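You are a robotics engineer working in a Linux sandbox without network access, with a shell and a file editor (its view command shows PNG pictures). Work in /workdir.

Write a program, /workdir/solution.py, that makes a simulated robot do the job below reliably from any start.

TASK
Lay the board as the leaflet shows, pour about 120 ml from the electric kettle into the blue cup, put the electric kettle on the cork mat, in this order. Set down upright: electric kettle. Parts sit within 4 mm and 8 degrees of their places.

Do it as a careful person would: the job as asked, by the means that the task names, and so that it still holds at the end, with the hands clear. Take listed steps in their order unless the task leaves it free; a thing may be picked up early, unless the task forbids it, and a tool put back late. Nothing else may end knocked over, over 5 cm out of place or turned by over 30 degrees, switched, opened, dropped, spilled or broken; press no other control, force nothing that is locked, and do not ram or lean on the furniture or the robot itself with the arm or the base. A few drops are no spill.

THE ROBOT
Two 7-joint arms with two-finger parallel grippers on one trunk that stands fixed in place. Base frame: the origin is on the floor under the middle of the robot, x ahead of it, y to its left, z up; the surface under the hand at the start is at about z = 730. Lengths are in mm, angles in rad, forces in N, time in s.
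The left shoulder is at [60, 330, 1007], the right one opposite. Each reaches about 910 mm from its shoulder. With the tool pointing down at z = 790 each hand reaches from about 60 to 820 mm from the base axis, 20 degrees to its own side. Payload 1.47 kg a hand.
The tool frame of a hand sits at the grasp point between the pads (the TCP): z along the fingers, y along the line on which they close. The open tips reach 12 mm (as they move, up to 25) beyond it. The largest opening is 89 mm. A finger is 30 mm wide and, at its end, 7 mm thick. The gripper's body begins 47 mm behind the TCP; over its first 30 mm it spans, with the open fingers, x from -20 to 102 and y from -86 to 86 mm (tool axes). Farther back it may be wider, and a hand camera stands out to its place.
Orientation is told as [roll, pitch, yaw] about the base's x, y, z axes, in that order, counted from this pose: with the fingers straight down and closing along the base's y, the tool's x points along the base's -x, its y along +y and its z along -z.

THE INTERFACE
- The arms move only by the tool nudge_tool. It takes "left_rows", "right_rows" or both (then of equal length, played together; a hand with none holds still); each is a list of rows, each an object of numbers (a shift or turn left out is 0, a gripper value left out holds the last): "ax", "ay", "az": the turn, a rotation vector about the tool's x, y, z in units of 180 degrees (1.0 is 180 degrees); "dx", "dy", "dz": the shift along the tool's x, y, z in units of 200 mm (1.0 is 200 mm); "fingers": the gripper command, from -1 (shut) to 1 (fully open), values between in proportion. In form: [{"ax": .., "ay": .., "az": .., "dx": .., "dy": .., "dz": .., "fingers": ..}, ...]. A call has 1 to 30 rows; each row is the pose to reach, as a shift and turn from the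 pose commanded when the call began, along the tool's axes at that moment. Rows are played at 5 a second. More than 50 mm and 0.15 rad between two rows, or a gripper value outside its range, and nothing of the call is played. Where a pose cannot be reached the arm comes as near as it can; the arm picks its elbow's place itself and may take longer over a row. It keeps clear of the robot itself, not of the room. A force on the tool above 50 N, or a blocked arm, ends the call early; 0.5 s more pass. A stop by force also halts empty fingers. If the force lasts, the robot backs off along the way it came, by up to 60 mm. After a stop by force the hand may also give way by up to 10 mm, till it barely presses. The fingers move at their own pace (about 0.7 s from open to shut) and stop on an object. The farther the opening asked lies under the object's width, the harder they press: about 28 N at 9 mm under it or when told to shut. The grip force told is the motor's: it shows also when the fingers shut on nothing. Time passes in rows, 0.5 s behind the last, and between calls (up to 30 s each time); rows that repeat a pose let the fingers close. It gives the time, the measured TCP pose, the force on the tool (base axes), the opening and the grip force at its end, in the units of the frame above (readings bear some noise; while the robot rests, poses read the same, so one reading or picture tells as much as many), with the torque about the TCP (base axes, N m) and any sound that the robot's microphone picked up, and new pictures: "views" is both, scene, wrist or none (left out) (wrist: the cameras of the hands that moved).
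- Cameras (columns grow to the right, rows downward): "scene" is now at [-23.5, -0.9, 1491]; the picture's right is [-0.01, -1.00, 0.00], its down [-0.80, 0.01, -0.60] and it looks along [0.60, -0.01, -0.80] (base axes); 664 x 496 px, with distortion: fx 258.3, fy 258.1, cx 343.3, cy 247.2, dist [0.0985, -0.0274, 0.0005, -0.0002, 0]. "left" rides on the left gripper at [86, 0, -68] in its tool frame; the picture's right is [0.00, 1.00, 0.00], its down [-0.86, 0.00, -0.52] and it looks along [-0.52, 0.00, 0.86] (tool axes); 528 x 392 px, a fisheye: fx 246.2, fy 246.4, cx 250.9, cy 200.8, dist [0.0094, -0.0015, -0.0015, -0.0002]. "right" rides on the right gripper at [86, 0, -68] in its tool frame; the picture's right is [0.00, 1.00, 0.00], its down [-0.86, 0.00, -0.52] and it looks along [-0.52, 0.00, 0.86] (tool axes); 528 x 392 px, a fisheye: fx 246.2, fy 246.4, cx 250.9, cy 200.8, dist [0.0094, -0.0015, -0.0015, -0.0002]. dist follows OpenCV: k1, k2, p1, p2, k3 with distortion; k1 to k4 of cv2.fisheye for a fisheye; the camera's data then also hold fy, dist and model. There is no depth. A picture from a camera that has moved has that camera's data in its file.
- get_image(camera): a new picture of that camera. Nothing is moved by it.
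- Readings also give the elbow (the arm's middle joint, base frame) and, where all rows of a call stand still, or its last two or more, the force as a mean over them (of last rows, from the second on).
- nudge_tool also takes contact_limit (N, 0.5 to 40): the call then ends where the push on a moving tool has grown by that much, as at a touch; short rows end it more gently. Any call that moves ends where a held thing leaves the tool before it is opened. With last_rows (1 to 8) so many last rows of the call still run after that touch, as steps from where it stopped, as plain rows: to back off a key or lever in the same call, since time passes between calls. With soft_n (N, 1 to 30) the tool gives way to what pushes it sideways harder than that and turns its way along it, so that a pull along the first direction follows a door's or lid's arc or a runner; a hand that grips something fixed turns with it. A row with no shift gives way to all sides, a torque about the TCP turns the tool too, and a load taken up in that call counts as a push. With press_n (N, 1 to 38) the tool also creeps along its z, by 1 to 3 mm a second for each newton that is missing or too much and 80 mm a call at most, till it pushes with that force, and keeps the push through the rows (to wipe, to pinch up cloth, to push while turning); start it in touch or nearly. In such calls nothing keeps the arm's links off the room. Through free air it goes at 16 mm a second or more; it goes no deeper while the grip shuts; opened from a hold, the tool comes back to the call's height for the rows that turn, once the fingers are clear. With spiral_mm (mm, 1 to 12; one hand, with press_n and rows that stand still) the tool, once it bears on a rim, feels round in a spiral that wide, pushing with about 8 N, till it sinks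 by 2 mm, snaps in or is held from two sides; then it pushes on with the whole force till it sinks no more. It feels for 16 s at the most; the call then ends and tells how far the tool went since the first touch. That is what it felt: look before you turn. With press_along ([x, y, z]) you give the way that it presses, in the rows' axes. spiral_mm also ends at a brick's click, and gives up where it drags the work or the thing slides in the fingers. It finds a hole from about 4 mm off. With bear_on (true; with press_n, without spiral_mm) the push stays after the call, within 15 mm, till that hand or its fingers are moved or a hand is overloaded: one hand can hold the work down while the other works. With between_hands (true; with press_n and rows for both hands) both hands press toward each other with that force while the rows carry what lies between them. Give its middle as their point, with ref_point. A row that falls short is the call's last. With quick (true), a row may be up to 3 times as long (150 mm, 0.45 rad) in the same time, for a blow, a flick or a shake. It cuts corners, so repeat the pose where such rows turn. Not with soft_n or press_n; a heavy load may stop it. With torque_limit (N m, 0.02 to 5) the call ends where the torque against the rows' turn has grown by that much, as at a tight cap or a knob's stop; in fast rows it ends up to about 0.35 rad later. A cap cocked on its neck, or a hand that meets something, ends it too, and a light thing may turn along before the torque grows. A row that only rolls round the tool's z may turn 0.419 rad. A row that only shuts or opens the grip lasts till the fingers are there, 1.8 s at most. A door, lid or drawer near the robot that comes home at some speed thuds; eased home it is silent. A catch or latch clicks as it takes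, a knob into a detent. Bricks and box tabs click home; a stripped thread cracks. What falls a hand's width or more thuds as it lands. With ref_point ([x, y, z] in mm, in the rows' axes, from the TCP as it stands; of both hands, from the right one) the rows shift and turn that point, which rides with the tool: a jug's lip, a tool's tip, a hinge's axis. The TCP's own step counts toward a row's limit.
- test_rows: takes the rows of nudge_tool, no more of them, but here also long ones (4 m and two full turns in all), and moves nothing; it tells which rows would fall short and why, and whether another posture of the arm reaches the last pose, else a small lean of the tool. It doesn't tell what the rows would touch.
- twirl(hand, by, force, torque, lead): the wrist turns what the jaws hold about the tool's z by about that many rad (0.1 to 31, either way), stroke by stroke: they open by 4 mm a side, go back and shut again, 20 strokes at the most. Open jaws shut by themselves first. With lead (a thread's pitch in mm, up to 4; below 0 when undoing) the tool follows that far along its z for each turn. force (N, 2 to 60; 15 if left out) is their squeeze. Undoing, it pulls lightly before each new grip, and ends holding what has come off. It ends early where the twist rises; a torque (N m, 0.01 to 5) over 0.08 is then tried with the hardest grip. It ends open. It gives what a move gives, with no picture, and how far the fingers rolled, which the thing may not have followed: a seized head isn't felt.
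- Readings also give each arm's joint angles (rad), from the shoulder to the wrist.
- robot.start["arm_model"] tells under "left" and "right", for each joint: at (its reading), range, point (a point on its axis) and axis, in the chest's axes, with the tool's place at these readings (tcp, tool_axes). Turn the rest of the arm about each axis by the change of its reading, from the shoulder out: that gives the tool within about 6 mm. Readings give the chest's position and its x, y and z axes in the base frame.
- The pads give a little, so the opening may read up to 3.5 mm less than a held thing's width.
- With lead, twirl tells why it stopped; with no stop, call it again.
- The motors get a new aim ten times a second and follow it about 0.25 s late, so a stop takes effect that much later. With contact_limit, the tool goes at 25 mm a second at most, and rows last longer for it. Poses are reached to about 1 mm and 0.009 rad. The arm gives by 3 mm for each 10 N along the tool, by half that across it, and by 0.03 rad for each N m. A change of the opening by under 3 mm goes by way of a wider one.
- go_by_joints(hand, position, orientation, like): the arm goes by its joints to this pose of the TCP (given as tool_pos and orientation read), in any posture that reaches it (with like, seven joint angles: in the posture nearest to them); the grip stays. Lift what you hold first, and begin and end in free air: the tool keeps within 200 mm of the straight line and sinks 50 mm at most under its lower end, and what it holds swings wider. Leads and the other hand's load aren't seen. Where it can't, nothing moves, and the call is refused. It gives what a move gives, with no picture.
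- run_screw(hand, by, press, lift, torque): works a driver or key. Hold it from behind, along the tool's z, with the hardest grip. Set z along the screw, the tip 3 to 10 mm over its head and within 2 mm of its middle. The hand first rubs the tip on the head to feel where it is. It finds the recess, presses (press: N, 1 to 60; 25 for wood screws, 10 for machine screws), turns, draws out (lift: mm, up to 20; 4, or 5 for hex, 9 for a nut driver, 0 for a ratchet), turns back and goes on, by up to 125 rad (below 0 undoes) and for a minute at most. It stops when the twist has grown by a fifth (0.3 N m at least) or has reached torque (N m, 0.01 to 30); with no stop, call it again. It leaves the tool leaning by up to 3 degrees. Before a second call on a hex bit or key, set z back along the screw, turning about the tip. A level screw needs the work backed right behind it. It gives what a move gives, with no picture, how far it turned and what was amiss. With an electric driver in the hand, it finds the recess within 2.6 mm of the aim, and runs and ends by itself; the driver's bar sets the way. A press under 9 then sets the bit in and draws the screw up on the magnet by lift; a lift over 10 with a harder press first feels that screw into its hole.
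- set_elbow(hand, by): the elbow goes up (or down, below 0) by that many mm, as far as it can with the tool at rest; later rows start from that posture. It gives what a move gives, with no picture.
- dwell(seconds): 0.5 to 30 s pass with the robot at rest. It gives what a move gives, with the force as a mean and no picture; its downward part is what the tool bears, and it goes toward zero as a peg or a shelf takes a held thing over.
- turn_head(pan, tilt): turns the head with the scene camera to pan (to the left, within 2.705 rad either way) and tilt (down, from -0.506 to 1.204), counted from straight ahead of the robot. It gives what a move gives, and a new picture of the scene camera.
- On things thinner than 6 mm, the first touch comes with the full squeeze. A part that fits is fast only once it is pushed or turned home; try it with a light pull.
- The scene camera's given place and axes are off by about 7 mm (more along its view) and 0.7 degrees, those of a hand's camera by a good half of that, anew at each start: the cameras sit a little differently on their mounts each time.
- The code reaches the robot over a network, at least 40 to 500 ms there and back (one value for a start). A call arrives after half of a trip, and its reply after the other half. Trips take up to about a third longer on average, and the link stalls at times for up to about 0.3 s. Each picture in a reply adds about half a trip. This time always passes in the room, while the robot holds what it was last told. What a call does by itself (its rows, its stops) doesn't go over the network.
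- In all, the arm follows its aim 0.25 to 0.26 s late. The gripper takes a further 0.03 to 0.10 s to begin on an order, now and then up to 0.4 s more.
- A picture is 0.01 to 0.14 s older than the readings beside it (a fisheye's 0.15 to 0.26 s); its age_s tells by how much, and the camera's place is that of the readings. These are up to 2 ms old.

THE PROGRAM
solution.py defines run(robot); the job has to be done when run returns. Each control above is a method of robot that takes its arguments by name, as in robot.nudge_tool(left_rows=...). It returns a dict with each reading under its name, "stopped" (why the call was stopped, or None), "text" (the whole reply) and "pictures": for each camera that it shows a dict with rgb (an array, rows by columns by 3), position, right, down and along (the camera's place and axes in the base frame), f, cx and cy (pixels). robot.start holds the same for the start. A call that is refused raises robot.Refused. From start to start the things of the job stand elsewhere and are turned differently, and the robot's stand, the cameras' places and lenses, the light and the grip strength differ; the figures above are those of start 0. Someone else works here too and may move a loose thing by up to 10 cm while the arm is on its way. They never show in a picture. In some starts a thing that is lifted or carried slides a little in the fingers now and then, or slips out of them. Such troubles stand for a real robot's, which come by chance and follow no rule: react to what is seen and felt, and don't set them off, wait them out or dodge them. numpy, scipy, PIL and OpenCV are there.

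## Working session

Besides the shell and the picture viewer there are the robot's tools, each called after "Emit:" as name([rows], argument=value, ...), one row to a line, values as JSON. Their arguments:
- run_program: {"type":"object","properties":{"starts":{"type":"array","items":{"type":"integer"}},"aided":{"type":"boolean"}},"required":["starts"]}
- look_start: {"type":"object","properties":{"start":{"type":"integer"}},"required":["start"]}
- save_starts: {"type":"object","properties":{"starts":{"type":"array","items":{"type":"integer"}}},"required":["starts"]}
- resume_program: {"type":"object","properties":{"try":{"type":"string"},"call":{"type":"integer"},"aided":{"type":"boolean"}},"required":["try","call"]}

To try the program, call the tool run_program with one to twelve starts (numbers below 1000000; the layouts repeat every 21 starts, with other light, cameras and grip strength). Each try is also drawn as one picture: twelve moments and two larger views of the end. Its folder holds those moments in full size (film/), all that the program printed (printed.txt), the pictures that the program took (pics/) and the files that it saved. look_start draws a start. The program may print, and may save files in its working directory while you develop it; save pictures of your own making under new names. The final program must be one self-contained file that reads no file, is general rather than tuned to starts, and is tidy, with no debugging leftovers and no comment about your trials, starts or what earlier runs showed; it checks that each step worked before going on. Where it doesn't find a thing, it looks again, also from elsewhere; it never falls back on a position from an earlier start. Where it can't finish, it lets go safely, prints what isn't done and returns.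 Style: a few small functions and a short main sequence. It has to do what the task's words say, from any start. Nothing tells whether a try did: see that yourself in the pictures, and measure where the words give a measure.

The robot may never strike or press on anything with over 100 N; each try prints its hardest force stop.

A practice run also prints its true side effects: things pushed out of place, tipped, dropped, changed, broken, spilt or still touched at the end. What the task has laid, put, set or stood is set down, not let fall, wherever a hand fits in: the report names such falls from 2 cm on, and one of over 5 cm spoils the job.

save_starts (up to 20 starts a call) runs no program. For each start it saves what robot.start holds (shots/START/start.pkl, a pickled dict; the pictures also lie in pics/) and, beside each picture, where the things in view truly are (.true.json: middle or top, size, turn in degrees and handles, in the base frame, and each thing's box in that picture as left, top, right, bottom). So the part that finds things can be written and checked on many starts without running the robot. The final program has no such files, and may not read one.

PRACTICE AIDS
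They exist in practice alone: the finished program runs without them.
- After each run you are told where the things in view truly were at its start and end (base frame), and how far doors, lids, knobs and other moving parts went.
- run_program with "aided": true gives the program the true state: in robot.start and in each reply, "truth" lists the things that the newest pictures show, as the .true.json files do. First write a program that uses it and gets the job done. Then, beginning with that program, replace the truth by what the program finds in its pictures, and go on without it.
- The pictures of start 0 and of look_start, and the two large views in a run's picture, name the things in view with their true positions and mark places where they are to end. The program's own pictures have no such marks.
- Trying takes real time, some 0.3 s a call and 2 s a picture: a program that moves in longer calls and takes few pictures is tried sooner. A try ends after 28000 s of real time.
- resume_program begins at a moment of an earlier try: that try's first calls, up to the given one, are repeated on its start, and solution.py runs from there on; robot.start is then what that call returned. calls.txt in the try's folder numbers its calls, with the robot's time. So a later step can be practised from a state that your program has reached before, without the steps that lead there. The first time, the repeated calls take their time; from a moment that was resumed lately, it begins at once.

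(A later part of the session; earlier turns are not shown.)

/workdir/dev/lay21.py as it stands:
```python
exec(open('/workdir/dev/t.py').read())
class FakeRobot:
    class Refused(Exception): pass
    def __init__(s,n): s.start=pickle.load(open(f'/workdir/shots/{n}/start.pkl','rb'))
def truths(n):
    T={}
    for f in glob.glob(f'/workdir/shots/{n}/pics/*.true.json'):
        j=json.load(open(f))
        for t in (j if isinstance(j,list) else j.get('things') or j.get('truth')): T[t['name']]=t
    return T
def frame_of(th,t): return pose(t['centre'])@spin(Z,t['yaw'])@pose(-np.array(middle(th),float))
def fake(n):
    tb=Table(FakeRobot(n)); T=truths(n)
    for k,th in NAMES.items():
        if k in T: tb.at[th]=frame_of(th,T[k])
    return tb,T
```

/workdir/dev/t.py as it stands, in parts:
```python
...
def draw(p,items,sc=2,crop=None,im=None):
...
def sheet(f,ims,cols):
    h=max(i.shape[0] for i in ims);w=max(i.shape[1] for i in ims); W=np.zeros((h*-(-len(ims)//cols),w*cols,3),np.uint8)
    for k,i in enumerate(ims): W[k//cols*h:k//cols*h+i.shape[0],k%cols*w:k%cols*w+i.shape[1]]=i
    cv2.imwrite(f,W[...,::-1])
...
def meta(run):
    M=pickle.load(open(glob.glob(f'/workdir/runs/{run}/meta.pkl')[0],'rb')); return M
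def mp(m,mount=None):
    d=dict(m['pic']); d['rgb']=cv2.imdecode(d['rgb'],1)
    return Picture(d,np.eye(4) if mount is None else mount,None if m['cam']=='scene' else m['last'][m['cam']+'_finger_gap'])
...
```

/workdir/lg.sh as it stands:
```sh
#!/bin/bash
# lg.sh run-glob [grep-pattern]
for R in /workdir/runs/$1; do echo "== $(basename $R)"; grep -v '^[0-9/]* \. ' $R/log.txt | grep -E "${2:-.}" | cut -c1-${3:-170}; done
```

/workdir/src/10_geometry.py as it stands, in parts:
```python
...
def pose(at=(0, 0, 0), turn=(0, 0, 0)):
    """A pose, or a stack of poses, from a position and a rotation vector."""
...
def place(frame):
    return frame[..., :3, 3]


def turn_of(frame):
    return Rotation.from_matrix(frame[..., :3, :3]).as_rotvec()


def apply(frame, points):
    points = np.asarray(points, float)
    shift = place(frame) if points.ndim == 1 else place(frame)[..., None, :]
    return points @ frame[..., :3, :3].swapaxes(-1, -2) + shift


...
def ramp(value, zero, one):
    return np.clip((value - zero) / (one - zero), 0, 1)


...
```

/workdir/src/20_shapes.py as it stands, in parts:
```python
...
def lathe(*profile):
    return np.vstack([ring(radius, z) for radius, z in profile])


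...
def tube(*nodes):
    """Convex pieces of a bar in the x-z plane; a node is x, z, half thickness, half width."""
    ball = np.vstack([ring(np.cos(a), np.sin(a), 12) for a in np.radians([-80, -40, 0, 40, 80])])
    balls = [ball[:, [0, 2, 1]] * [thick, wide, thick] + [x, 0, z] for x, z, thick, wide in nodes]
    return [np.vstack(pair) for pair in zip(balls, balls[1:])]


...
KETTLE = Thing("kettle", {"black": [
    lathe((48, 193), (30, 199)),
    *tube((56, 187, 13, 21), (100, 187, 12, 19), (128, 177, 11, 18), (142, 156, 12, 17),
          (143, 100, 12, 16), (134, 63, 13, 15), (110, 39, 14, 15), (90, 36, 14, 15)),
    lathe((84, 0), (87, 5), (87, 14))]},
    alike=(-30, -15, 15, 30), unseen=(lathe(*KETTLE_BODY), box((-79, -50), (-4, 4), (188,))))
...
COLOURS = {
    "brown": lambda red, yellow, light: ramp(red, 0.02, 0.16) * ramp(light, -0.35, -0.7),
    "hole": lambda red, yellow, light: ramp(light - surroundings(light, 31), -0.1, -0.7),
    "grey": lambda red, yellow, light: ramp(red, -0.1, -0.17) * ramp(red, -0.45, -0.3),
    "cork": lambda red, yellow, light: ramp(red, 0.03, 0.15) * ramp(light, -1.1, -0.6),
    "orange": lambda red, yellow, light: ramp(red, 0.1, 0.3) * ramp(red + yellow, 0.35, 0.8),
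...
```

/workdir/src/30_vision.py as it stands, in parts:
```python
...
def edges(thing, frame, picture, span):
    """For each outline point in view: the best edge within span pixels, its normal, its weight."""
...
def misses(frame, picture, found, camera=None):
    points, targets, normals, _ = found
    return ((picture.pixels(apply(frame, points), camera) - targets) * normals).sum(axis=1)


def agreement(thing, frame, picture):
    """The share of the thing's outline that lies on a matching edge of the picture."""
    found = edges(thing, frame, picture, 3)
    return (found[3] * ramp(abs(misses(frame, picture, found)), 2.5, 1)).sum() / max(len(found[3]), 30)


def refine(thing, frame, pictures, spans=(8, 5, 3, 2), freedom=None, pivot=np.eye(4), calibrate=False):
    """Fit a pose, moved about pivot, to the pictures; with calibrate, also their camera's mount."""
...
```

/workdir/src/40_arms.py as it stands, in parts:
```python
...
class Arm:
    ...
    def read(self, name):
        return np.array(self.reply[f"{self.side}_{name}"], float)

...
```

Emit:
run_program(starts=[0,6,17,3], aided=true)

```text
start 0: the program ran to its end; ended at 130 s after 66 calls; force stops 0; side effects: none; picture: runs/012_start0/film.png
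truly, at the start (base frame, mm): serving board middle [466.0, -33.0, 750.0], turned 116.0 degrees; drink stick middle [402.0, 264.0, 790.0], turned -101.0 degrees; long teaspoon middle [434.0, 171.0, 757.0], turned -11.0 degrees; blue cup middle [560.0, 329.0, 774.0], turned 48.0 degrees; electric kettle middle [730.0, -495.0, 831.0], turned -6.0 degrees; cork mat middle [467.0, -287.0, 734.0], turned 84.0 degrees; crockery board middle [451.0, 254.0, 748.0], turned -101.0 degrees
truly, at the end (base frame, mm): serving board middle [466.0, -33.0, 750.0], turned 116.0 degrees; drink stick middle [402.0, 264.0, 790.0], turned -101.0 degrees; long teaspoon middle [434.0, 171.0, 757.0], turned -11.0 degrees; blue cup middle [560.0, 329.0, 774.0], turned 48.0 degrees; electric kettle middle [660.0, -549.0, 831.0], turned -92.0 degrees; cork mat middle [467.0, -287.0, 734.0], turned 84.0 degrees; kettle switch middle [658.0, -606.0, 929.0], turned to 0.0 degrees (shut 0.0, open 14.0); kettle lid middle [661.0, -514.0, 924.0], turned to -0.0 degrees (shut 0.0, open 82.0); car leaflet middle [709.0, -902.0, 729.0], its own corners [[846.0, -783.0, 729.0], [551.0, -812.0, 729.0], [572.0, -1021.0, 729.0], [867.0, -992.0, 730.0]], 100% lying open
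truly, parts that move: kettle lid turns from 0 (shut) to 82 (open) degrees: -0 at the start, -0 to -0 on the way, -0 at the end; kettle switch turns from 0 (shut) to 14 (open) degrees: -0 at the start, -0 to -0 on the way, 0 at the end

start 6: the program ran to its end; ended at 185 s after 91 calls; force stops 0; side effects: none; picture: runs/012_start6/film.png
truly, at the start (base frame, mm): serving board middle [411.0, 57.0, 750.0], turned -177.0 degrees; drink stick middle [327.0, 371.0, 790.0], turned -90.0 degrees; long teaspoon middle [378.0, 286.0, 757.0], turned 0.0 degrees; blue cup middle [485.0, 459.0, 772.0], turned -93.0 degrees; electric kettle middle [765.0, -399.0, 831.0], turned 70.0 degrees; cork mat middle [457.0, -323.0, 734.0], turned 53.0 degrees; crockery board middle [377.0, 371.0, 748.0], turned -90.0 degrees; cup middle [664.0, -67.0, 767.0], turned -86.0 degrees
truly, at the end (base frame, mm): serving board middle [411.0, 57.0, 750.0], turned -177.0 degrees; drink stick middle [327.0, 371.0, 790.0], turned -90.0 degrees; long teaspoon middle [378.0, 286.0, 757.0], turned 0.0 degrees; blue cup middle [485.0, 459.0, 772.0], turned -93.0 degrees; electric kettle middle [716.0, -519.0, 831.0], turned -114.0 degrees; cork mat middle [457.0, -323.0, 734.0], turned 53.0 degrees; kettle switch middle [693.0, -571.0, 929.0], turned to 0.0 degrees (shut 0.0, open 14.0); kettle lid middle [730.0, -487.0, 924.0], turned to -0.0 degrees (shut 0.0, open 82.0); car leaflet middle [659.0, -802.0, 729.0], its own corners [[796.0, -683.0, 729.0], [501.0, -712.0, 729.0], [521.0, -921.0, 729.0], [817.0, -892.0, 730.0]], 100% lying open; crockery board middle [377.0, 371.0, 748.0], turned -90.0 degrees
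truly, parts that move: kettle switch turns from 0 (shut) to 14 (open) degrees: -0 at the start, -0 to -0 on the way, 0 at the end; kettle lid turns from 0 (shut) to 82 (open) degrees: -0 at the start, -0 to -0 on the way, -0 at the end

start 17: the program ran to its end; ended at 42 s after 17 calls; force stops 0; side effects: none; picture: runs/012_start17/film.png
truly, at the start (base frame, mm): serving board middle [399.0, -24.0, 750.0], turned 30.0 degrees; drink stick middle [368.0, 290.0, 790.0], turned -86.0 degrees; long teaspoon middle [424.0, 209.0, 757.0], turned 4.0 degrees; blue cup middle [427.0, 422.0, 773.0], turned -35.0 degrees; electric kettle middle [793.0, -455.0, 831.0], turned 13.0 degrees; cork mat middle [510.0, -318.0, 734.0], turned 23.0 degrees; crockery board middle [418.0, 294.0, 748.0], turned -86.0 degrees
truly, at the end (base frame, mm): serving board middle [399.0, -24.0, 750.0], turned 30.0 degrees; drink stick middle [368.0, 290.0, 790.0], turned -86.0 degrees; long teaspoon middle [424.0, 209.0, 757.0], turned 4.0 degrees; blue cup middle [427.0, 422.0, 773.0], turned -35.0 degrees; electric kettle middle [793.0, -455.0, 831.0], turned 13.0 degrees; cork mat middle [510.0, -318.0, 734.0], turned 23.0 degrees; kettle lid middle [759.0, -463.0, 924.0], turned to -0.0 degrees (shut 0.0, open 82.0); kettle switch middle [849.0, -443.0, 929.0], turned to -0.0 degrees (shut 0.0, open 14.0)
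truly, parts that move: kettle lid turns from 0 (shut) to 82 (open) degrees: -0 at the start, -0 to -0 on the way, -0 at the end; kettle switch turns from 0 (shut) to 14 (open) degrees: -0 at the start, -0 to -0 on the way, -0 at the end

start 3: the program ran to its end; ended at 166 s after 85 calls; force stops 0; side effects: none; picture: runs/012_start3/film.png
truly, at the start (base frame, mm): serving board middle [490.0, 9.0, 750.0], turned 99.0 degrees; drink stick middle [379.0, 293.0, 790.0], turned -77.0 degrees; long teaspoon middle [446.0, 221.0, 757.0], turned 13.0 degrees; blue cup middle [604.0, 304.0, 766.0], turned 57.0 degrees; electric kettle middle [791.0, -350.0, 831.0], turned 105.0 degrees; cork mat middle [452.0, -306.0, 734.0], turned 151.0 degrees; crockery board middle [427.0, 304.0, 748.0], turned -77.0 degrees
truly, at the end (base frame, mm): serving board middle [490.0, 9.0, 750.0], turned 99.0 degrees; drink stick middle [379.0, 293.0, 790.0], turned -77.0 degrees; long teaspoon middle [446.0, 221.0, 757.0], turned 13.0 degrees; blue cup middle [604.0, 304.0, 766.0], turned 57.0 degrees; electric kettle middle [777.0, -466.0, 831.0], turned -109.0 degrees; cork mat middle [452.0, -306.0, 734.0], turned 151.0 degrees; kettle switch middle [759.0, -519.0, 929.0], turned to 0.0 degrees (shut 0.0, open 14.0); kettle lid middle [789.0, -433.0, 924.0], turned to -0.0 degrees (shut 0.0, open 82.0); car leaflet middle [709.0, -852.0, 729.0], its own corners [[846.0, -733.0, 729.0], [551.0, -762.0, 729.0], [571.0, -971.0, 729.0], [867.0, -942.0, 730.0]], 100% lying open
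truly, parts that move: kettle switch turns from 0 (shut) to 14 (open) degrees: -0 at the start, -0 to -0 on the way, 0 at the end; kettle lid turns from 0 (shut) to 82 (open) degrees: -0 at the start, -0 to -0 on the way, -0 at the end
```

```bash
cd /workdir; ./lg.sh '012*' . 260 | grep -v 'FINAL\|survey$'; grep take_k runs/012_start6/log.txt | grep ' \. ' | grep -v 'circle\|travel' | cut -c1-150
```

```text
== 012_start0
9/22 ! nu r [ 631.6 -537.3 1062.4] F [-0.6 -0.5  0.4] T [-0.02, 0.01, 0.02] g 89.1 0.0 circle<find<take_kettle  ['right hand out of reach, approached as far as the arm can: row 5 (row 5: joint 7 at its end (1 is at the shoulder); short by 11.0 mm and 0.07 rad)
10/22   search kettle pic 4 q 0.58 [1.6 2.  0.5 0.6 0. ] find<take_kettle
10/22   handle costs [604.  569.5]
10/22   turning -88.71859880519105 -88.71859880519105 2.810132101364445 [ 0.6  0.  -0.8] 0.819152044288992 0.0
14/35   refine kettle pic 5 q 0.55 [ 2.2 -1.5  0.5 -0.3  0. ] seize<take_kettle
16/38   refine kettle pic 6 q 0.47 [ 1.9  2.2  0.5 -2.   0. ] seize<take_kettle
34/74   search kettle pic 9 q 0.61 [-1.6 -1.3  0.5 -1.1  0. ] find<take_kettle
34/74   handle costs [7.5 5.6]
34/74   headings [14.3 15.9 18.1 16.1 17.7 11.5  7.8  7.8 12.   9.1  5.3  5.2  5.2  5.2  6.8  9.9] [16.1 16.1 15.9 14.4  0.   0.   0.   0.   0.  13.6 17.4 19.  19.2 19.2 19.2 19.2] -80
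38/89   refine kettle pic 10 q 0.44 [-1.4 -3.7  0.5 -0.2  0. ] seize<take_kettle
40/91   refine kettle pic 11 q 0.22 [-0.6 -2.3  0.5 -0.2  0. ] seize<take_kettle
60/119 weight [ -0.2  -0.1 -10.2] {'name': 'electric kettle', 'centre': [658.0, -552.0, 908.0], 'size': [247.0, 174.0, 203.0], 'yaw': -92.0, 'tilt': 11, 'foot_top_z': [785.0, 1032.0], 'handles': [[655.0, -656.0, 942.0]]} [ -0.2   1.   23.8  -1.2 -10.7]
61/119 ! test_rows ['every row is in reach']
61/119 {'stopped': None, 'text': 'every row is in reach', 'every row is in reach': '', 'truth': [{'name': 'serving board', 'centre': [466.0, -33.0, 750.0], 'size': [200.0, 170.0, 40.0], 'yaw': 116.0, 'tilt': 0, 'foot_top_z': [730.0, 770.0]}, {'name': 'drink st
62/124 ! nu r [ 653.8 -658.1  839. ] F [ 0.2 -0.5 -3.2] T [-0.31, 0.27, -0.15] g 28.1 28.0  row 21 (right hand): the force on the tool changed by as much as was asked; the 
66/130 =real time 210 cpu 22
== 012_start17
8/21 ! nu r [ 681.6 -488.9 1064.1] F [0.3 0.2 0.4] T [-0.03, 0.01, -0.05] g 88.8 0.0 circle<find<take_kettle  ['right hand out of reach, approached as far as the arm can: row 5 (row 5: joint 7 at its end (1 is at the shoulder); short by 6.0 mm and 0.035 rad)']
9/21   search kettle pic 3 q 0.49 [ 6.2 -2.4  0.5  1.   0. ] find<take_kettle
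11/30   search kettle pic 4 q 0.87 [7.8 1.  0.5 1.9 0. ] survey<places<find<take_kettle
16/41 ! nu r [ 683.5 -489.1 1065.6] F [-0.3  0.  -0.1] T [-0.02, -0.02, -0.01] g 88.8 0.1 circle<find<take_kettle  ['right hand out of reach, approached as far as the arm can: row 5 (row 5: joint 7 at its end (1 is at the shoulder); short by 5.0 mm and 0.035 r
17/41   search kettle pic 7 q 0.49 [ 6.  -2.1  0.5  0.9  0. ] find<take_kettle
17/41 !CRASH Traceback (most recent call last):
  File "solution.py", line 1046, in run
    try: _run(_Robot(robot))
         ~~~~^^^^^^^^^^^^^^^
  File "solution.py", line 988, in run
    g=take_kettle(table); a=table.right
  File "solution.py", line 960, in take_kettle
    pictures = table.find(KETTLE)
  File "solution.py", line 714, in find
    raise Trouble(f"cannot find the {thing.name}")
<run_path>.Trouble: cannot find the kettle
17/41 =real time 91 cpu 18
== 012_start3
9/19   search kettle pic 3 q 0.51 [-4.1  3.   0.5 -1.4  0. ] find<take_kettle
9/19   handle costs [inf inf]
9/19   turning 147.35950291235048 103.15165203864532 6.726296387648307 [-0.3 -0.2 -0.9] -0.9399926876232144 0.0
13/35   refine kettle pic 4 q 0.50 [-0.6 -0.7  0.5 -1.3  0. ] seize<take_kettle
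15/36   refine kettle pic 5 q 0.59 [-0.8 -1.4  0.5 -1.3  0. ] seize<take_kettle
33/75   search kettle pic 8 q 0.57 [-4.6 -0.9  0.5  1.4  0. ] find<take_kettle
33/75   handle costs [4.6 5.4]
33/75   turning 42.07534531418452 42.07534531418452 2.714687080918537 [ 0.   0.2 -1. ] -0.9999999999999999 0.0
37/86   refine kettle pic 9 q 0.66 [ 1.4 -0.9  0.5  0.7  0. ] seize<take_kettle
39/88   refine kettle pic 10 q 0.54 [-1.4  0.2  0.5  2.1  0. ] seize<take_kettle
55/120 ! nu r [ 601.6 -570.  1062.3] F [0.5 0.1 1.1] T [0.01, 0.0, 0.0] g 88.6 0.1 circle<find<take_kettle  ['right hand out of reach, approached as far as the arm can: row 6 (row 6: the arm is stretched; short by 12.0 mm and 0.07 rad)']
56/120   search kettle pic 13 q 0.57 [-5.1 -2.   0.5  0.2  0. ] find<take_kettle
56/120   handle costs [9.5 4.5]
56/120   headings [ 8.3 11.  58.3  7.4  6.5  8.1  7.9  5.   2.6  2.2  1.4  1.2  1.2  1.8  2.5  4.7] [15.9 15.3 10.8  0.   0.   0.   0.   0.   0.  15.8 18.4 19.9 19.9 19.2 19.6 19.2] -70
60/131   refine kettle pic 14 q 0.44 [-5.5 -2.2  0.5  3.4  0. ] seize<take_kettle
62/133   refine kettle pic 15 q 0.28 [-5.9 -3.6  0.5  3.   0. ] seize<take_kettle
79/156 weight [ -0.2  -0.1 -10.1] {'name': 'electric kettle', 'centre': [776.0, -471.0, 901.0], 'size': [247.0, 174.0, 203.0], 'yaw': -109.0, 'tilt': 15, 'foot_top_z': [770.0, 1032.0], 'handles': [[743.0, -567.0, 943.0]]} [ -2.7   3.1  30.7  -0.6 -14.7]
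80/156 ! test_rows ['every row is in reach']
80/156 {'stopped': None, 'text': 'every row is in reach', 'every row is in reach': '', 'truth': [{'name': 'serving board', 'centre': [490.0, 9.0, 750.0], 'size': [200.0, 170.0, 40.0], 'yaw': 99.0, 'tilt': 0, 'foot_top_z': [730.0, 770.0]}, {'name': 'drink stick
85/166 =real time 266 cpu 22
== 012_start6
8/25 ! nu r [ 631.2 -442.3 1063.2] F [-0.4 -0.2  0.1] T [-0.01, -0.02, -0.01] g 88.6 0.0 circle<find<take_kettle  ['right hand out of reach, approached as far as the arm can: row 7 (row 7: joint 7 at its end (1 is at the shoulder); short by 17.0 mm and 0.105 r
9/25   search kettle pic 3 q 0.68 [2.2 1.4 0.5 2.  0. ] find<take_kettle
9/25   handle costs [inf inf]
9/25   turning 174.62931609149712 122.24052126404797 8.488979650446485 [-0.3 -0.5 -0.8] -0.9408857344271668 0.0
13/40   refine kettle pic 4 q 0.63 [4.4 1.1 0.5 1.2 0. ] seize<take_kettle
15/42   refine kettle pic 5 q 0.62 [4.5 1.7 0.5 1.  0. ] seize<take_kettle
37/90   search kettle pic 8 q 0.73 [-2.2 -1.   0.5 -0.7  0. ] find<take_kettle
37/90   handle costs [1.9 2.8]
37/90   turning 53.65638171385419 53.65638171385419 1.3112663796580746 [ 0.   0.2 -1. ] -0.9999999999999999 0.0
41/102   refine kettle pic 9 q 0.78 [-2.5 -1.5  0.5 -0.8  0. ] seize<take_kettle
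43/104   refine kettle pic 10 q 0.76 [-2.4 -2.4  0.5 -1.1  0. ] seize<take_kettle
59/134 ! nu r [ 541.  -631.3 1064.4] F [-0.3 -0.1  0.3] T [0.0, 0.04, 0.03] g 88.9 0.0 circle<find<take_kettle  ['right hand out of reach, approached as far as the arm can: row 7 (row 7: the arm is stretched; short by 18.0 mm and 0.105 rad)']
60/134   search kettle pic 13 q 0.74 [ 0.6 -0.5  0.5 -1.6  0. ] find<take_kettle
60/134   handle costs [8.8 5.2]
60/134   headings [ 10.9  11.   11.1  14.3  15.1  13.3  11.8   8.1   7.8   7.8   7.9  11.7  78.1 113.7 138.1 995.8] [ 0.   0.   0.  14.4 15.9 16.1 16.1 16.1 16.1 15.8 18.2 19.  19.2 18.8 19.2 19.2] -130
64/149   refine kettle pic 14 q 0.50 [ 0.  -1.3  0.5 -1.9  0. ] seize<take_kettle
66/151   refine kettle pic 15 q 0.41 [-0.3 -1.2  0.5 -0.9  0. ] seize<take_kettle
85/176 weight [-0.3 -0.1 -9.9] {'name': 'electric kettle', 'centre': [714.0, -524.0, 902.0], 'size': [247.0, 174.0, 203.0], 'yaw': -114.0, 'tilt': 16, 'foot_top_z': [771.0, 1034.0], 'handles': [[673.0, -616.0, 944.0]]} [  3.2   1.8  29.   -1.8 -15.7]
86/176 ! test_rows ['every row is in reach']
86/176 {'stopped': None, 'text': 'every row is in reach', 'every row is in reach': '', 'truth': [{'name': 'serving board', 'centre': [411.0, 57.0, 750.0], 'size': [200.0, 170.0, 40.0], 'yaw': -177.0, 'tilt': 0, 'foot_top_z': [730.0, 770.0]}, {'name': 'drink st
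89/183 ! nu r [ 668.8 -617.   835.5] F [ 0.1 -0.2  0.5] T [0.03, 0.01, 0.0] g 50.0 0.1 grip<let_go  ["right hand out of reach, approached as far as the arm can: row 1 (row 1: the arm can't take that pose from this posture; short by 0.0 mm and 0.07 rad)"]
91/185 =real time 293 cpu 25
12/40 . nu r [ 764.1 -286.3  988.2] F [ 0.6 -0.2 -0.1] T [0.01, -0.02, 0.03] g 74.3 0.0 seize<take_kettle  
14/42 . nu r [ 772.9 -297.3  966.8] F [1. 0. 0.] T [0.06, 0.0, -0.02] g 74.3 0.0 seize<take_kettle  
16/43 . nu r [ 772.8 -298.8  965.6] F [-0.7  0.6  0.5] T [0.0, 0.01, -0.01] g 74.3 0.0 move_exactly<seize<take_kettle  
17/43 . nu r [ 773.8 -299.9  965.9] F [ 0.4 -0.8 -0.3] T [-0.04, -0.01, 0.02] g 74.3 0.1 move_exactly<seize<take_kettle  
18/44 . nu r [ 773.9 -298.5  965.6] F [-0.2 -0.5 -0.8] T [-0.02, -0.01, 0.0] g 74.3 0.1 move_exactly<seize<take_kettle  
19/47 . nu r [ 789.5 -323.7  922.4] F [ 0.4 -1.1 -0.2] T [-0.03, 0.0, 0.0] g 63.8 0.0 seize<take_kettle  
20/48 . nu r [ 791.5 -321.9  922.5] F [ 0.5 -0.2  0.4] T [-0.05, -0.01, 0.02] g 63.8 0.0 move_exactly<seize<take_kettle  
21/48 . nu r [ 792.2 -321.9  921.3] F [-0.1 -0.5  0.1] T [-0.04, -0.02, 0.04] g 63.8 0.0 move_exactly<seize<take_kettle  
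22/49 . nu r [ 791.4 -324.1  922.8] F [-1.1  0.1 -0.8] T [-0.01, -0.04, 0.02] g 63.8 0.0 move_exactly<seize<take_kettle  
23/51 . nu r [ 790.9 -323.3  922. ] F [0.4 3.  0. ] T [0.06, -0.05, -0.11] g 42.1 25.0 grip<seize<take_kettle  
24/59 . nu r [ 634.9 -370.3  921.8] F [ 1.4 -1.1 -2.2] T [0.23, -0.04, -0.07] g 41.7 24.6 take_kettle  
25/66 . nu r [ 606.4 -495.8  923.3] F [ 1.   2.5 -2.6] T [0.28, 0.18, -0.01] g 41.7 24.4 take_kettle  
26/68 . nu r [ 606.3 -497.2  923.6] F [0.8 0.6 0.8] T [-0.04, -0.01, 0.01] g 63.9 0.0 grip<let_go<take_kettle  
27/70 . nu r [ 590.7 -536.3  987.9] F [1.1 0.8 0.3] T [-0.02, 0.0, 0.03] g 63.9 0.1 let_go<take_kettle  
40/102 . nu r [ 600.9 -470.2  999.4] F [ 0.9 -0.4 -0.1] T [-0.01, -0.01, -0.01] g 74.0 0.0 seize<take_kettle  
42/104 . nu r [ 601.4 -473.3  976.3] F [ 0.5  0.1 -0.6] T [0.01, 0.01, 0.03] g 74.0 0.2 seize<take_kettle  
44/105 . nu r [ 601.7 -476.1  973.7] F [0.  0.1 0. ] T [0.01, -0.01, 0.0] g 74.0 0.1 move_exactly<seize<take_kettle  
45/108 . nu r [ 602.9 -489.2  922.7] F [-0.4  0.7  0.2] T [-0.02, 0.03, 0.0] g 63.8 0.2 seize<take_kettle  
46/108 . nu r [ 603.9 -489.2  922.9] F [-0.6  0.   0.5] T [0.01, 0.0, -0.01] g 63.8 0.0 move_exactly<seize<take_kettle  
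47/109 . nu r [ 602.9 -487.8  921.6] F [0.6 0.1 0.5] T [-0.02, 0.01, -0.01] g 63.8 0.1 move_exactly<seize<take_kettle  
48/110 . nu r [ 602.9 -489.3  922.2] F [ 0.6 -0.3 -0.8] T [0.03, -0.01, -0.01] g 63.8 0.0 move_exactly<seize<take_kettle  
49/112 . nu r [ 602.9 -489.7  922.2] F [-3.   0.   0.6] T [0.08, 0.02, -0.07] g 41.6 24.6 grip<seize<take_kettle  
50/118 . nu r [ 680.1 -593.7  921.9] F [-1.6 -1.4 -0.2] T [-0.12, -0.03, 0.2] g 41.6 25.0 take_kettle  
51/120 . nu r [ 680.1 -593.7  922. ] F [-0.2 -0.2  0.7] T [0.01, 0.02, -0.01] g 64.1 0.0 grip<let_go<take_kettle  
52/122 . nu r [ 664.7 -585.3  993.8] F [-1.2 -0.3 -0.1] T [0.02, 0.01, -0.01] g 64.1 0.0 let_go<take_kettle  
63/149 . nu r [ 605.6 -585.3  870.2] F [-0.1 -0.2  0.1] T [0.01, 0.03, -0.02] g 59.9 0.2 seize<take_kettle  
65/151 . nu r [ 624.3 -596.6  858. ] F [0.2 0.4 0.2] T [-0.04, 0.06, -0.01] g 59.9 0.1 seize<take_kettle  
67/152 . nu r [ 627.3 -597.3  857. ] F [ 0.4 -0.8  0.8] T [0.01, -0.02, 0.03] g 59.9 0.0 move_exactly<seize<take_kettle  
68/155 . nu r [ 668.4 -616.1  836.7] F [ 0.  -0.2 -0.5] T [-0.02, 0.0, 0.02] g 49.8 0.2 seize<take_kettle  
69/155 . nu r [ 670.3 -616.4  835.2] F [-0.6 -0.1 -0.5] T [0.0, 0.02, 0.03] g 49.8 0.0 move_exactly<seize<take_kettle  
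70/156 . nu r [ 671.2 -618.5  835.6] F [ 0.7 -0.2 -0.3] T [0.0, 0.0, -0.02] g 49.8 0.1 move_exactly<seize<take_kettle  
71/157 . nu r [ 670.9 -618.3  834.7] F [-0.6 -0.4  1.1] T [-0.01, 0.0, -0.02] g 49.8 0.1 move_exactly<seize<take_kettle  
72/159 . nu r [ 670.8 -618.4  835.1] F [-0.4 -2.2 -0.8] T [0.5, -0.55, -0.25] g 29.2 24.7 grip<seize<take_kettle  
73/162 . nu r [ 671.8 -617.5  883.9] F [ 0.5 -1.6 -9.5] T [-1.03, 0.46, -0.03] g 32.7 25.2 take_kettle  
74/165 . nu r [ 670.8 -618.1  935. ] F [  0.2  -0.8 -10.5] T [-1.09, 0.54, -0.03] g 33.9 24.8 take_kettle  
```

```bash
cd /workdir
tail -12 runs/012_start6/log.txt | head -7| cut -c1-200; cat > /tmp/a.py <<'E'
exec(open('/workdir/dev/lay21.py').read())
ims=[]
for run,idx in (('012_start6',(1,3,5,11,14,16)),('012_start17',(1,2)),('012_start3',(11,))):
  M=meta(run)
  for i in idx:
    p=mp(M[i]); K=frame_of(KETTLE,M[i]['truth']['electric kettle']); K,q=refine(KETTLE,K,[p],freedom=(1,1,1,0,0,.3))
    ims.append(draw(p,[(KETTLE,K)],2.5 if 'circle' in M[i]['where'] else 1.3,520))
sheet('/tmp/a.png',ims,3)
E
python3 /tmp/a.py
```

```text
73/162 . nu r [ 671.8 -617.5  883.9] F [ 0.5 -1.6 -9.5] T [-1.03, 0.46, -0.03] g 32.7 25.2 take_kettle  
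74/165 . nu r [ 670.8 -618.1  935. ] F [  0.2  -0.8 -10.5] T [-1.09, 0.54, -0.03] g 33.9 24.8 take_kettle  
85/176 weight [-0.3 -0.1 -9.9] {'name': 'electric kettle', 'centre': [714.0, -524.0, 902.0], 'size': [247.0, 174.0, 203.0], 'yaw': -114.0, 'tilt': 16, 'foot_top_z': [771.0, 1034.0], 'handles': [[673.0
86/176 ! test_rows ['every row is in reach']
86/176 {'stopped': None, 'text': 'every row is in reach', 'every row is in reach': '', 'truth': [{'name': 'serving board', 'centre': [411.0, 57.0, 750.0], 'size': [200.0, 170.0, 40.0], 'yaw': -177.0, 
87/180 . nu r [ 671.1 -617.3  836.2] F [-0.4 -0.9  0.1] T [0.21, -0.05, -0.12] g 28.8 24.6   
89/183 ! nu r [ 668.8 -617.   835.5] F [ 0.1 -0.2  0.5] T [0.03, 0.01, 0.0] g 50.0 0.1 grip<let_go  ["right hand out of reach, approached as far as the arm can: row 1 (row 1: the arm can't take that p
```

View /tmp/a.png

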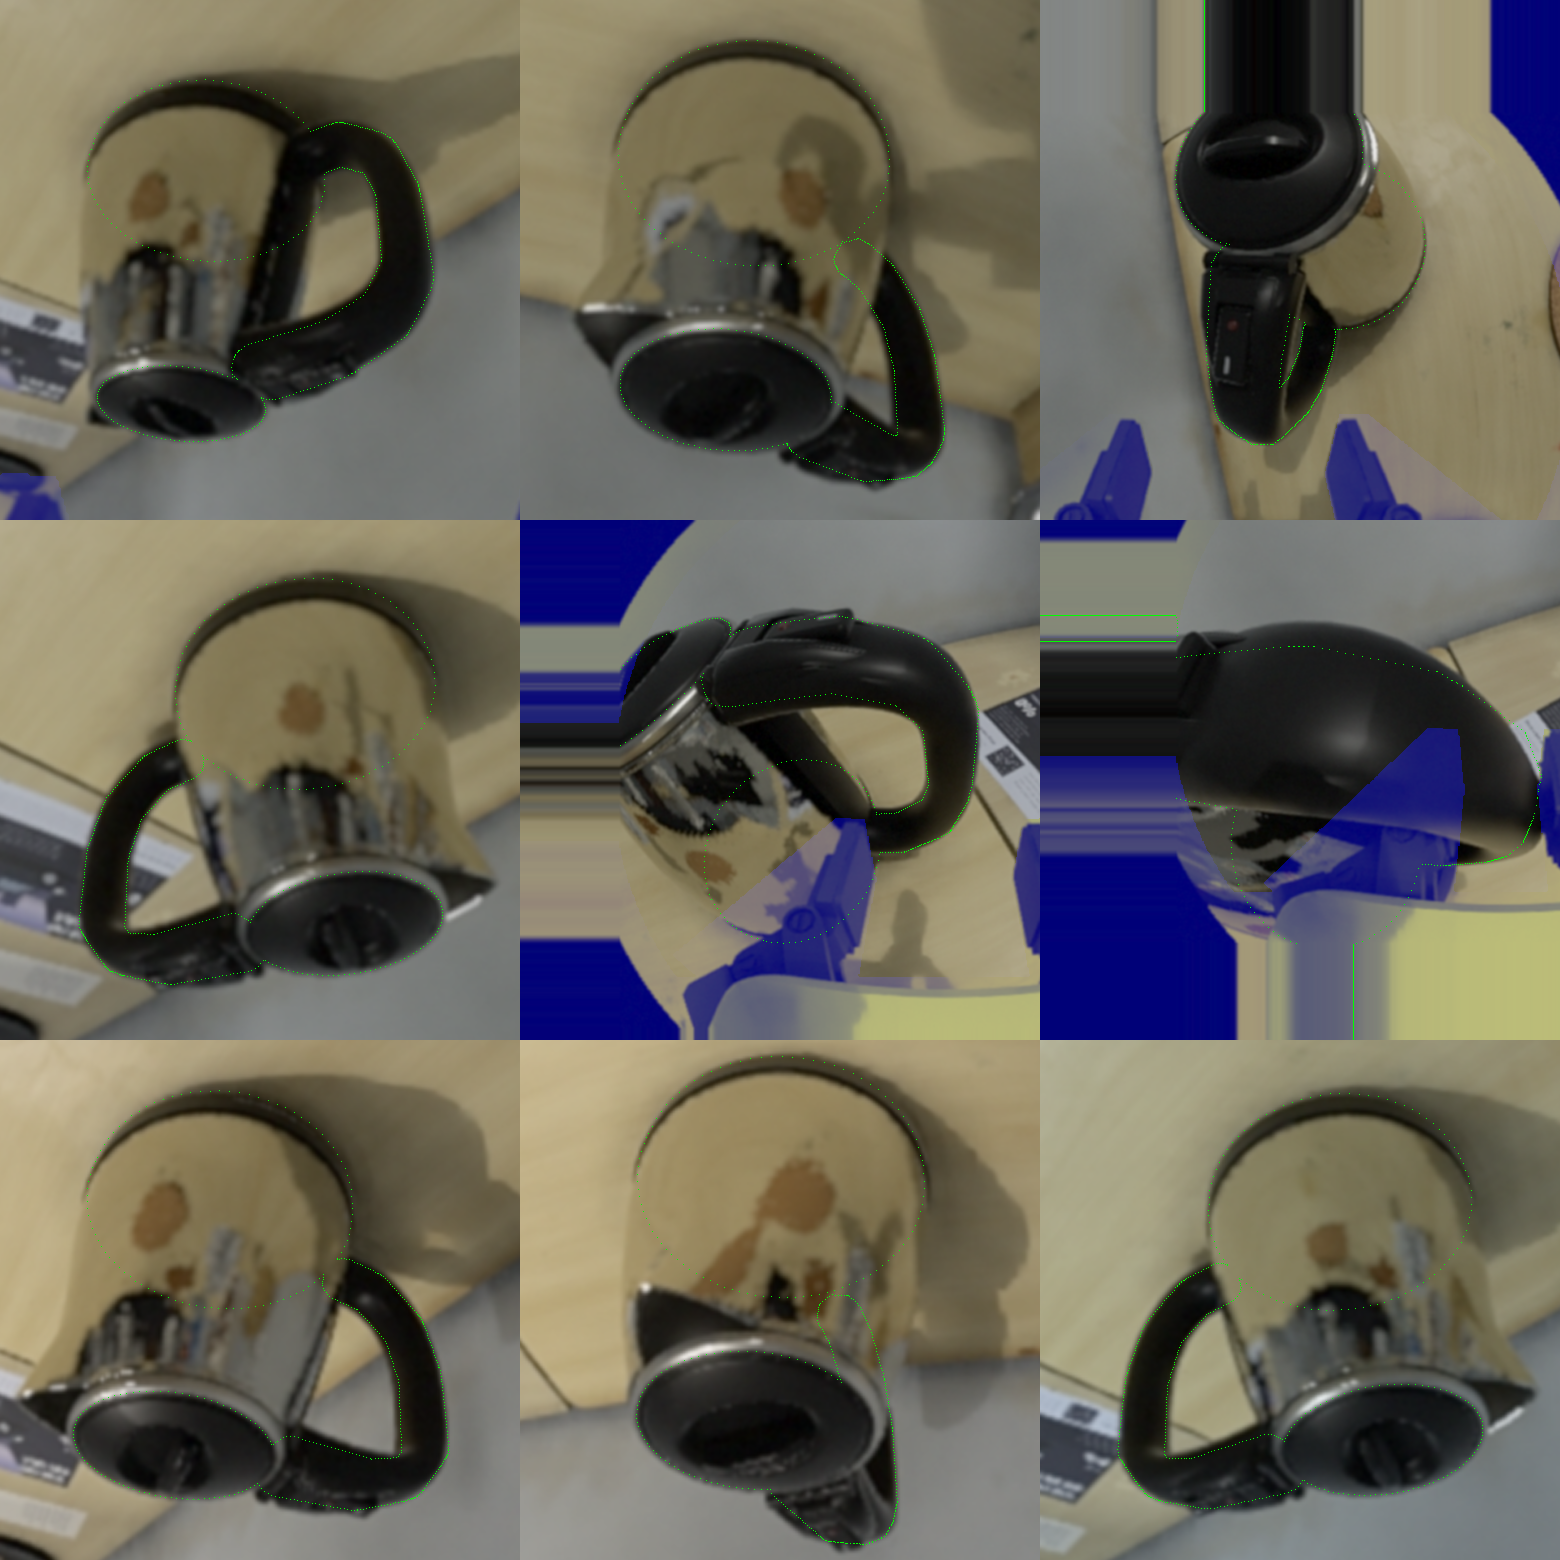

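```bash
cd /workdir && cat > dev/tune.py <<'E'
exec(open('/workdir/dev/lay21.py').read())
from scipy.optimize import least_squares
def tune(th,build,p0,sig,data,spans=(6,4,3,3),loose=.5):
    """data: list of (picture, key of pose, pose); pictures of one camera share mount"""
    p=np.array(p0,float); keys={k:T for _,k,T in data}; mounts={id(d[0].mount):d[0].mount for d in data}
    kl,ml=list(keys),list(mounts); x=np.zeros(len(p)+6*len(ml)+3*len(kl))
    S=np.r_[np.broadcast_to(sig,len(p)),np.tile([3,3,3,.008,.008,.008],len(ml)),np.tile([loose,loose,loose/60],len(kl))]
    def unpack(x):
        v=x*S; m=v[len(p):len(p)+6*len(ml)].reshape(-1,6); k=v[len(p)+6*len(ml):].reshape(-1,3)
        for i,a in zip(ml,m): mounts[i][:]=pose(a[:3],a[3:])
        th.pieces={th.colour:build(p+v[:len(p)])}
        return {n:keys[n]@pose([a[0],a[1],0],Z*a[2]) for n,a in zip(kl,k)},np.vstack(th.pieces[th.colour])
    for span in spans:
        P,V=unpack(x); obs=[]
        for pic,k,_ in data:
            pts,tg,nm,w=edges(th,P[k],pic,span); eye=apply(inv(P[k]),place(pic.camera))
            # express each point as a mix of two vertices
            I=[];J=[];U=[]
            for q in pts:
                d=V-q; n=norm(d,axis=1)+1e-9; i=n.argsort()[:40]; c=(d[i]/n[i,None])@(d/n[:,None]).T; a,b=np.unravel_index(c.argmin(),c.shape)
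                I.append(i[a]);J.append(b);U.append(n[i[a]]/(n[i[a]]+n[b]))
            obs.append((np.array(I,int),np.array(J,int),np.array(U)[:,None],tg,nm,w))
        def f(x):
            P,V=unpack(x); r=[x]
            for (pic,k,_),(I,J,U,tg,nm,w) in zip(data,obs):
                e=misses(P[k],pic,(V[I]*(1-U)+V[J]*U,tg,nm,w)); r.append(.5*np.sqrt(w)*np.sign(e)*np.sqrt(np.log1p((e/span*4)**2))*span/4)
            return np.concatenate(r)
        x=least_squares(f,x,max_nfev=6).x; P,V=unpack(x)
        print(span,np.round([agreement(th,P[k],pic) for pic,k,_ in data],2).mean())
    print([ (place(m).round(1),np.degrees(turn_of(m)).round(2)) for m in mounts.values()])
    print(np.round([agreement(th,P[k],pic) for pic,k,_ in data],2))
    return p+(x*S)[:len(p)],P
E
cat > /tmp/a.py <<'E'
exec(open('/workdir/dev/tune.py').read())
COLOURS['black']=lambda r,y,l: ramp(l,-.45,-1.7)
data=[]
for run in ('012_start6','012_start17','012_start3','012_start0'):
  M=meta(run); mt=np.eye(4)
  for m in M[1:]:
    if 'circle' in m['where'] or 'seize' in m['where']:
      t=m['truth']['electric kettle']; data.append((mp(m,mt),str(t['centre']),frame_of(KETTLE,t)))
def build(p): return [lathe(p[0:2],p[2:4]),*tube(*p[12:].reshape(-1,4)),lathe((p[4],0),(p[5],5),(p[6],14)),np.array([(p[7],-2,p[8]),(p[7],2,p[8]),(p[9],p[10],p[11]),(p[9],-p[10],p[11])])]
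p0=[48,193,30,199,84,87,87,-77,186,-55,17,184,*np.ravel([(60,187,13,21),(100,187,12,19),(128,177,11,18),(142,156,12,17),(143,110,12,16),(138,75,13,15),(126,50,13,15),(110,37,14,15),(92,33,14,15)])]
p,P=tune(KETTLE,build,p0,2.5,data)
print(p[:12].round(1),p[12:].reshape(-1,4).round(1))
sheet('/tmp/a.png',[draw(d[0],[(KETTLE,P[d[1]])],1.8,400) for d in data[::6]],4)
E
time python3 /tmp/a.py
```

```text
6 0.7930434782608695
4 0.8334782608695651
3 0.8402173913043478
3 0.841304347826087
[(array([ 0.8, -0.9, -6.1]), array([-0.39, -0.21,  0.17])), (array([ 0.7, -2.5,  2.2]), array([-0.13, -0.07,  0.02])), (array([-2.4,  4.1, -2.4]), array([-0.22,  0.43, -0.14])), (array([-2.9, -0.6, -7.3]), array([-0.74,  0.24, -0.25]))]
[0.88 0.9  0.86 0.84 0.82 0.86 0.84 0.92 0.82 0.77 0.88 0.91 0.88 0.83 0.74 0.86 0.83 0.83 0.87 0.83 0.82 0.87 0.94 0.49 0.88 0.92 0.95 0.89 0.81 0.86 0.81 0.91 0.93 0.93 0.83 0.52 0.82 0.75 0.79
 0.84 0.85 0.86 0.94 0.92 0.82 0.78]
[ 49.4 196.2  31.  202.   83.6  87.2  88.8 -80.9 187.6 -51.1  24.1 189.7] [[ 58.  187.7  18.7  26.4]
 [ 95.6 187.9  18.1  20.5]
 [131.4 176.1  12.7  19.7]
 [143.3 159.   13.3  18.9]
 [146.5 111.   13.9  17.7]
 [141.   74.5  14.1  17. ]
 [127.9  48.8  14.3  17.2]
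 [111.3  35.8  16.9  16.8]
 [ 90.8  34.   16.1  17.5]]
real	0m48.431s
user	0m53.563s
sys	0m0.935s
```

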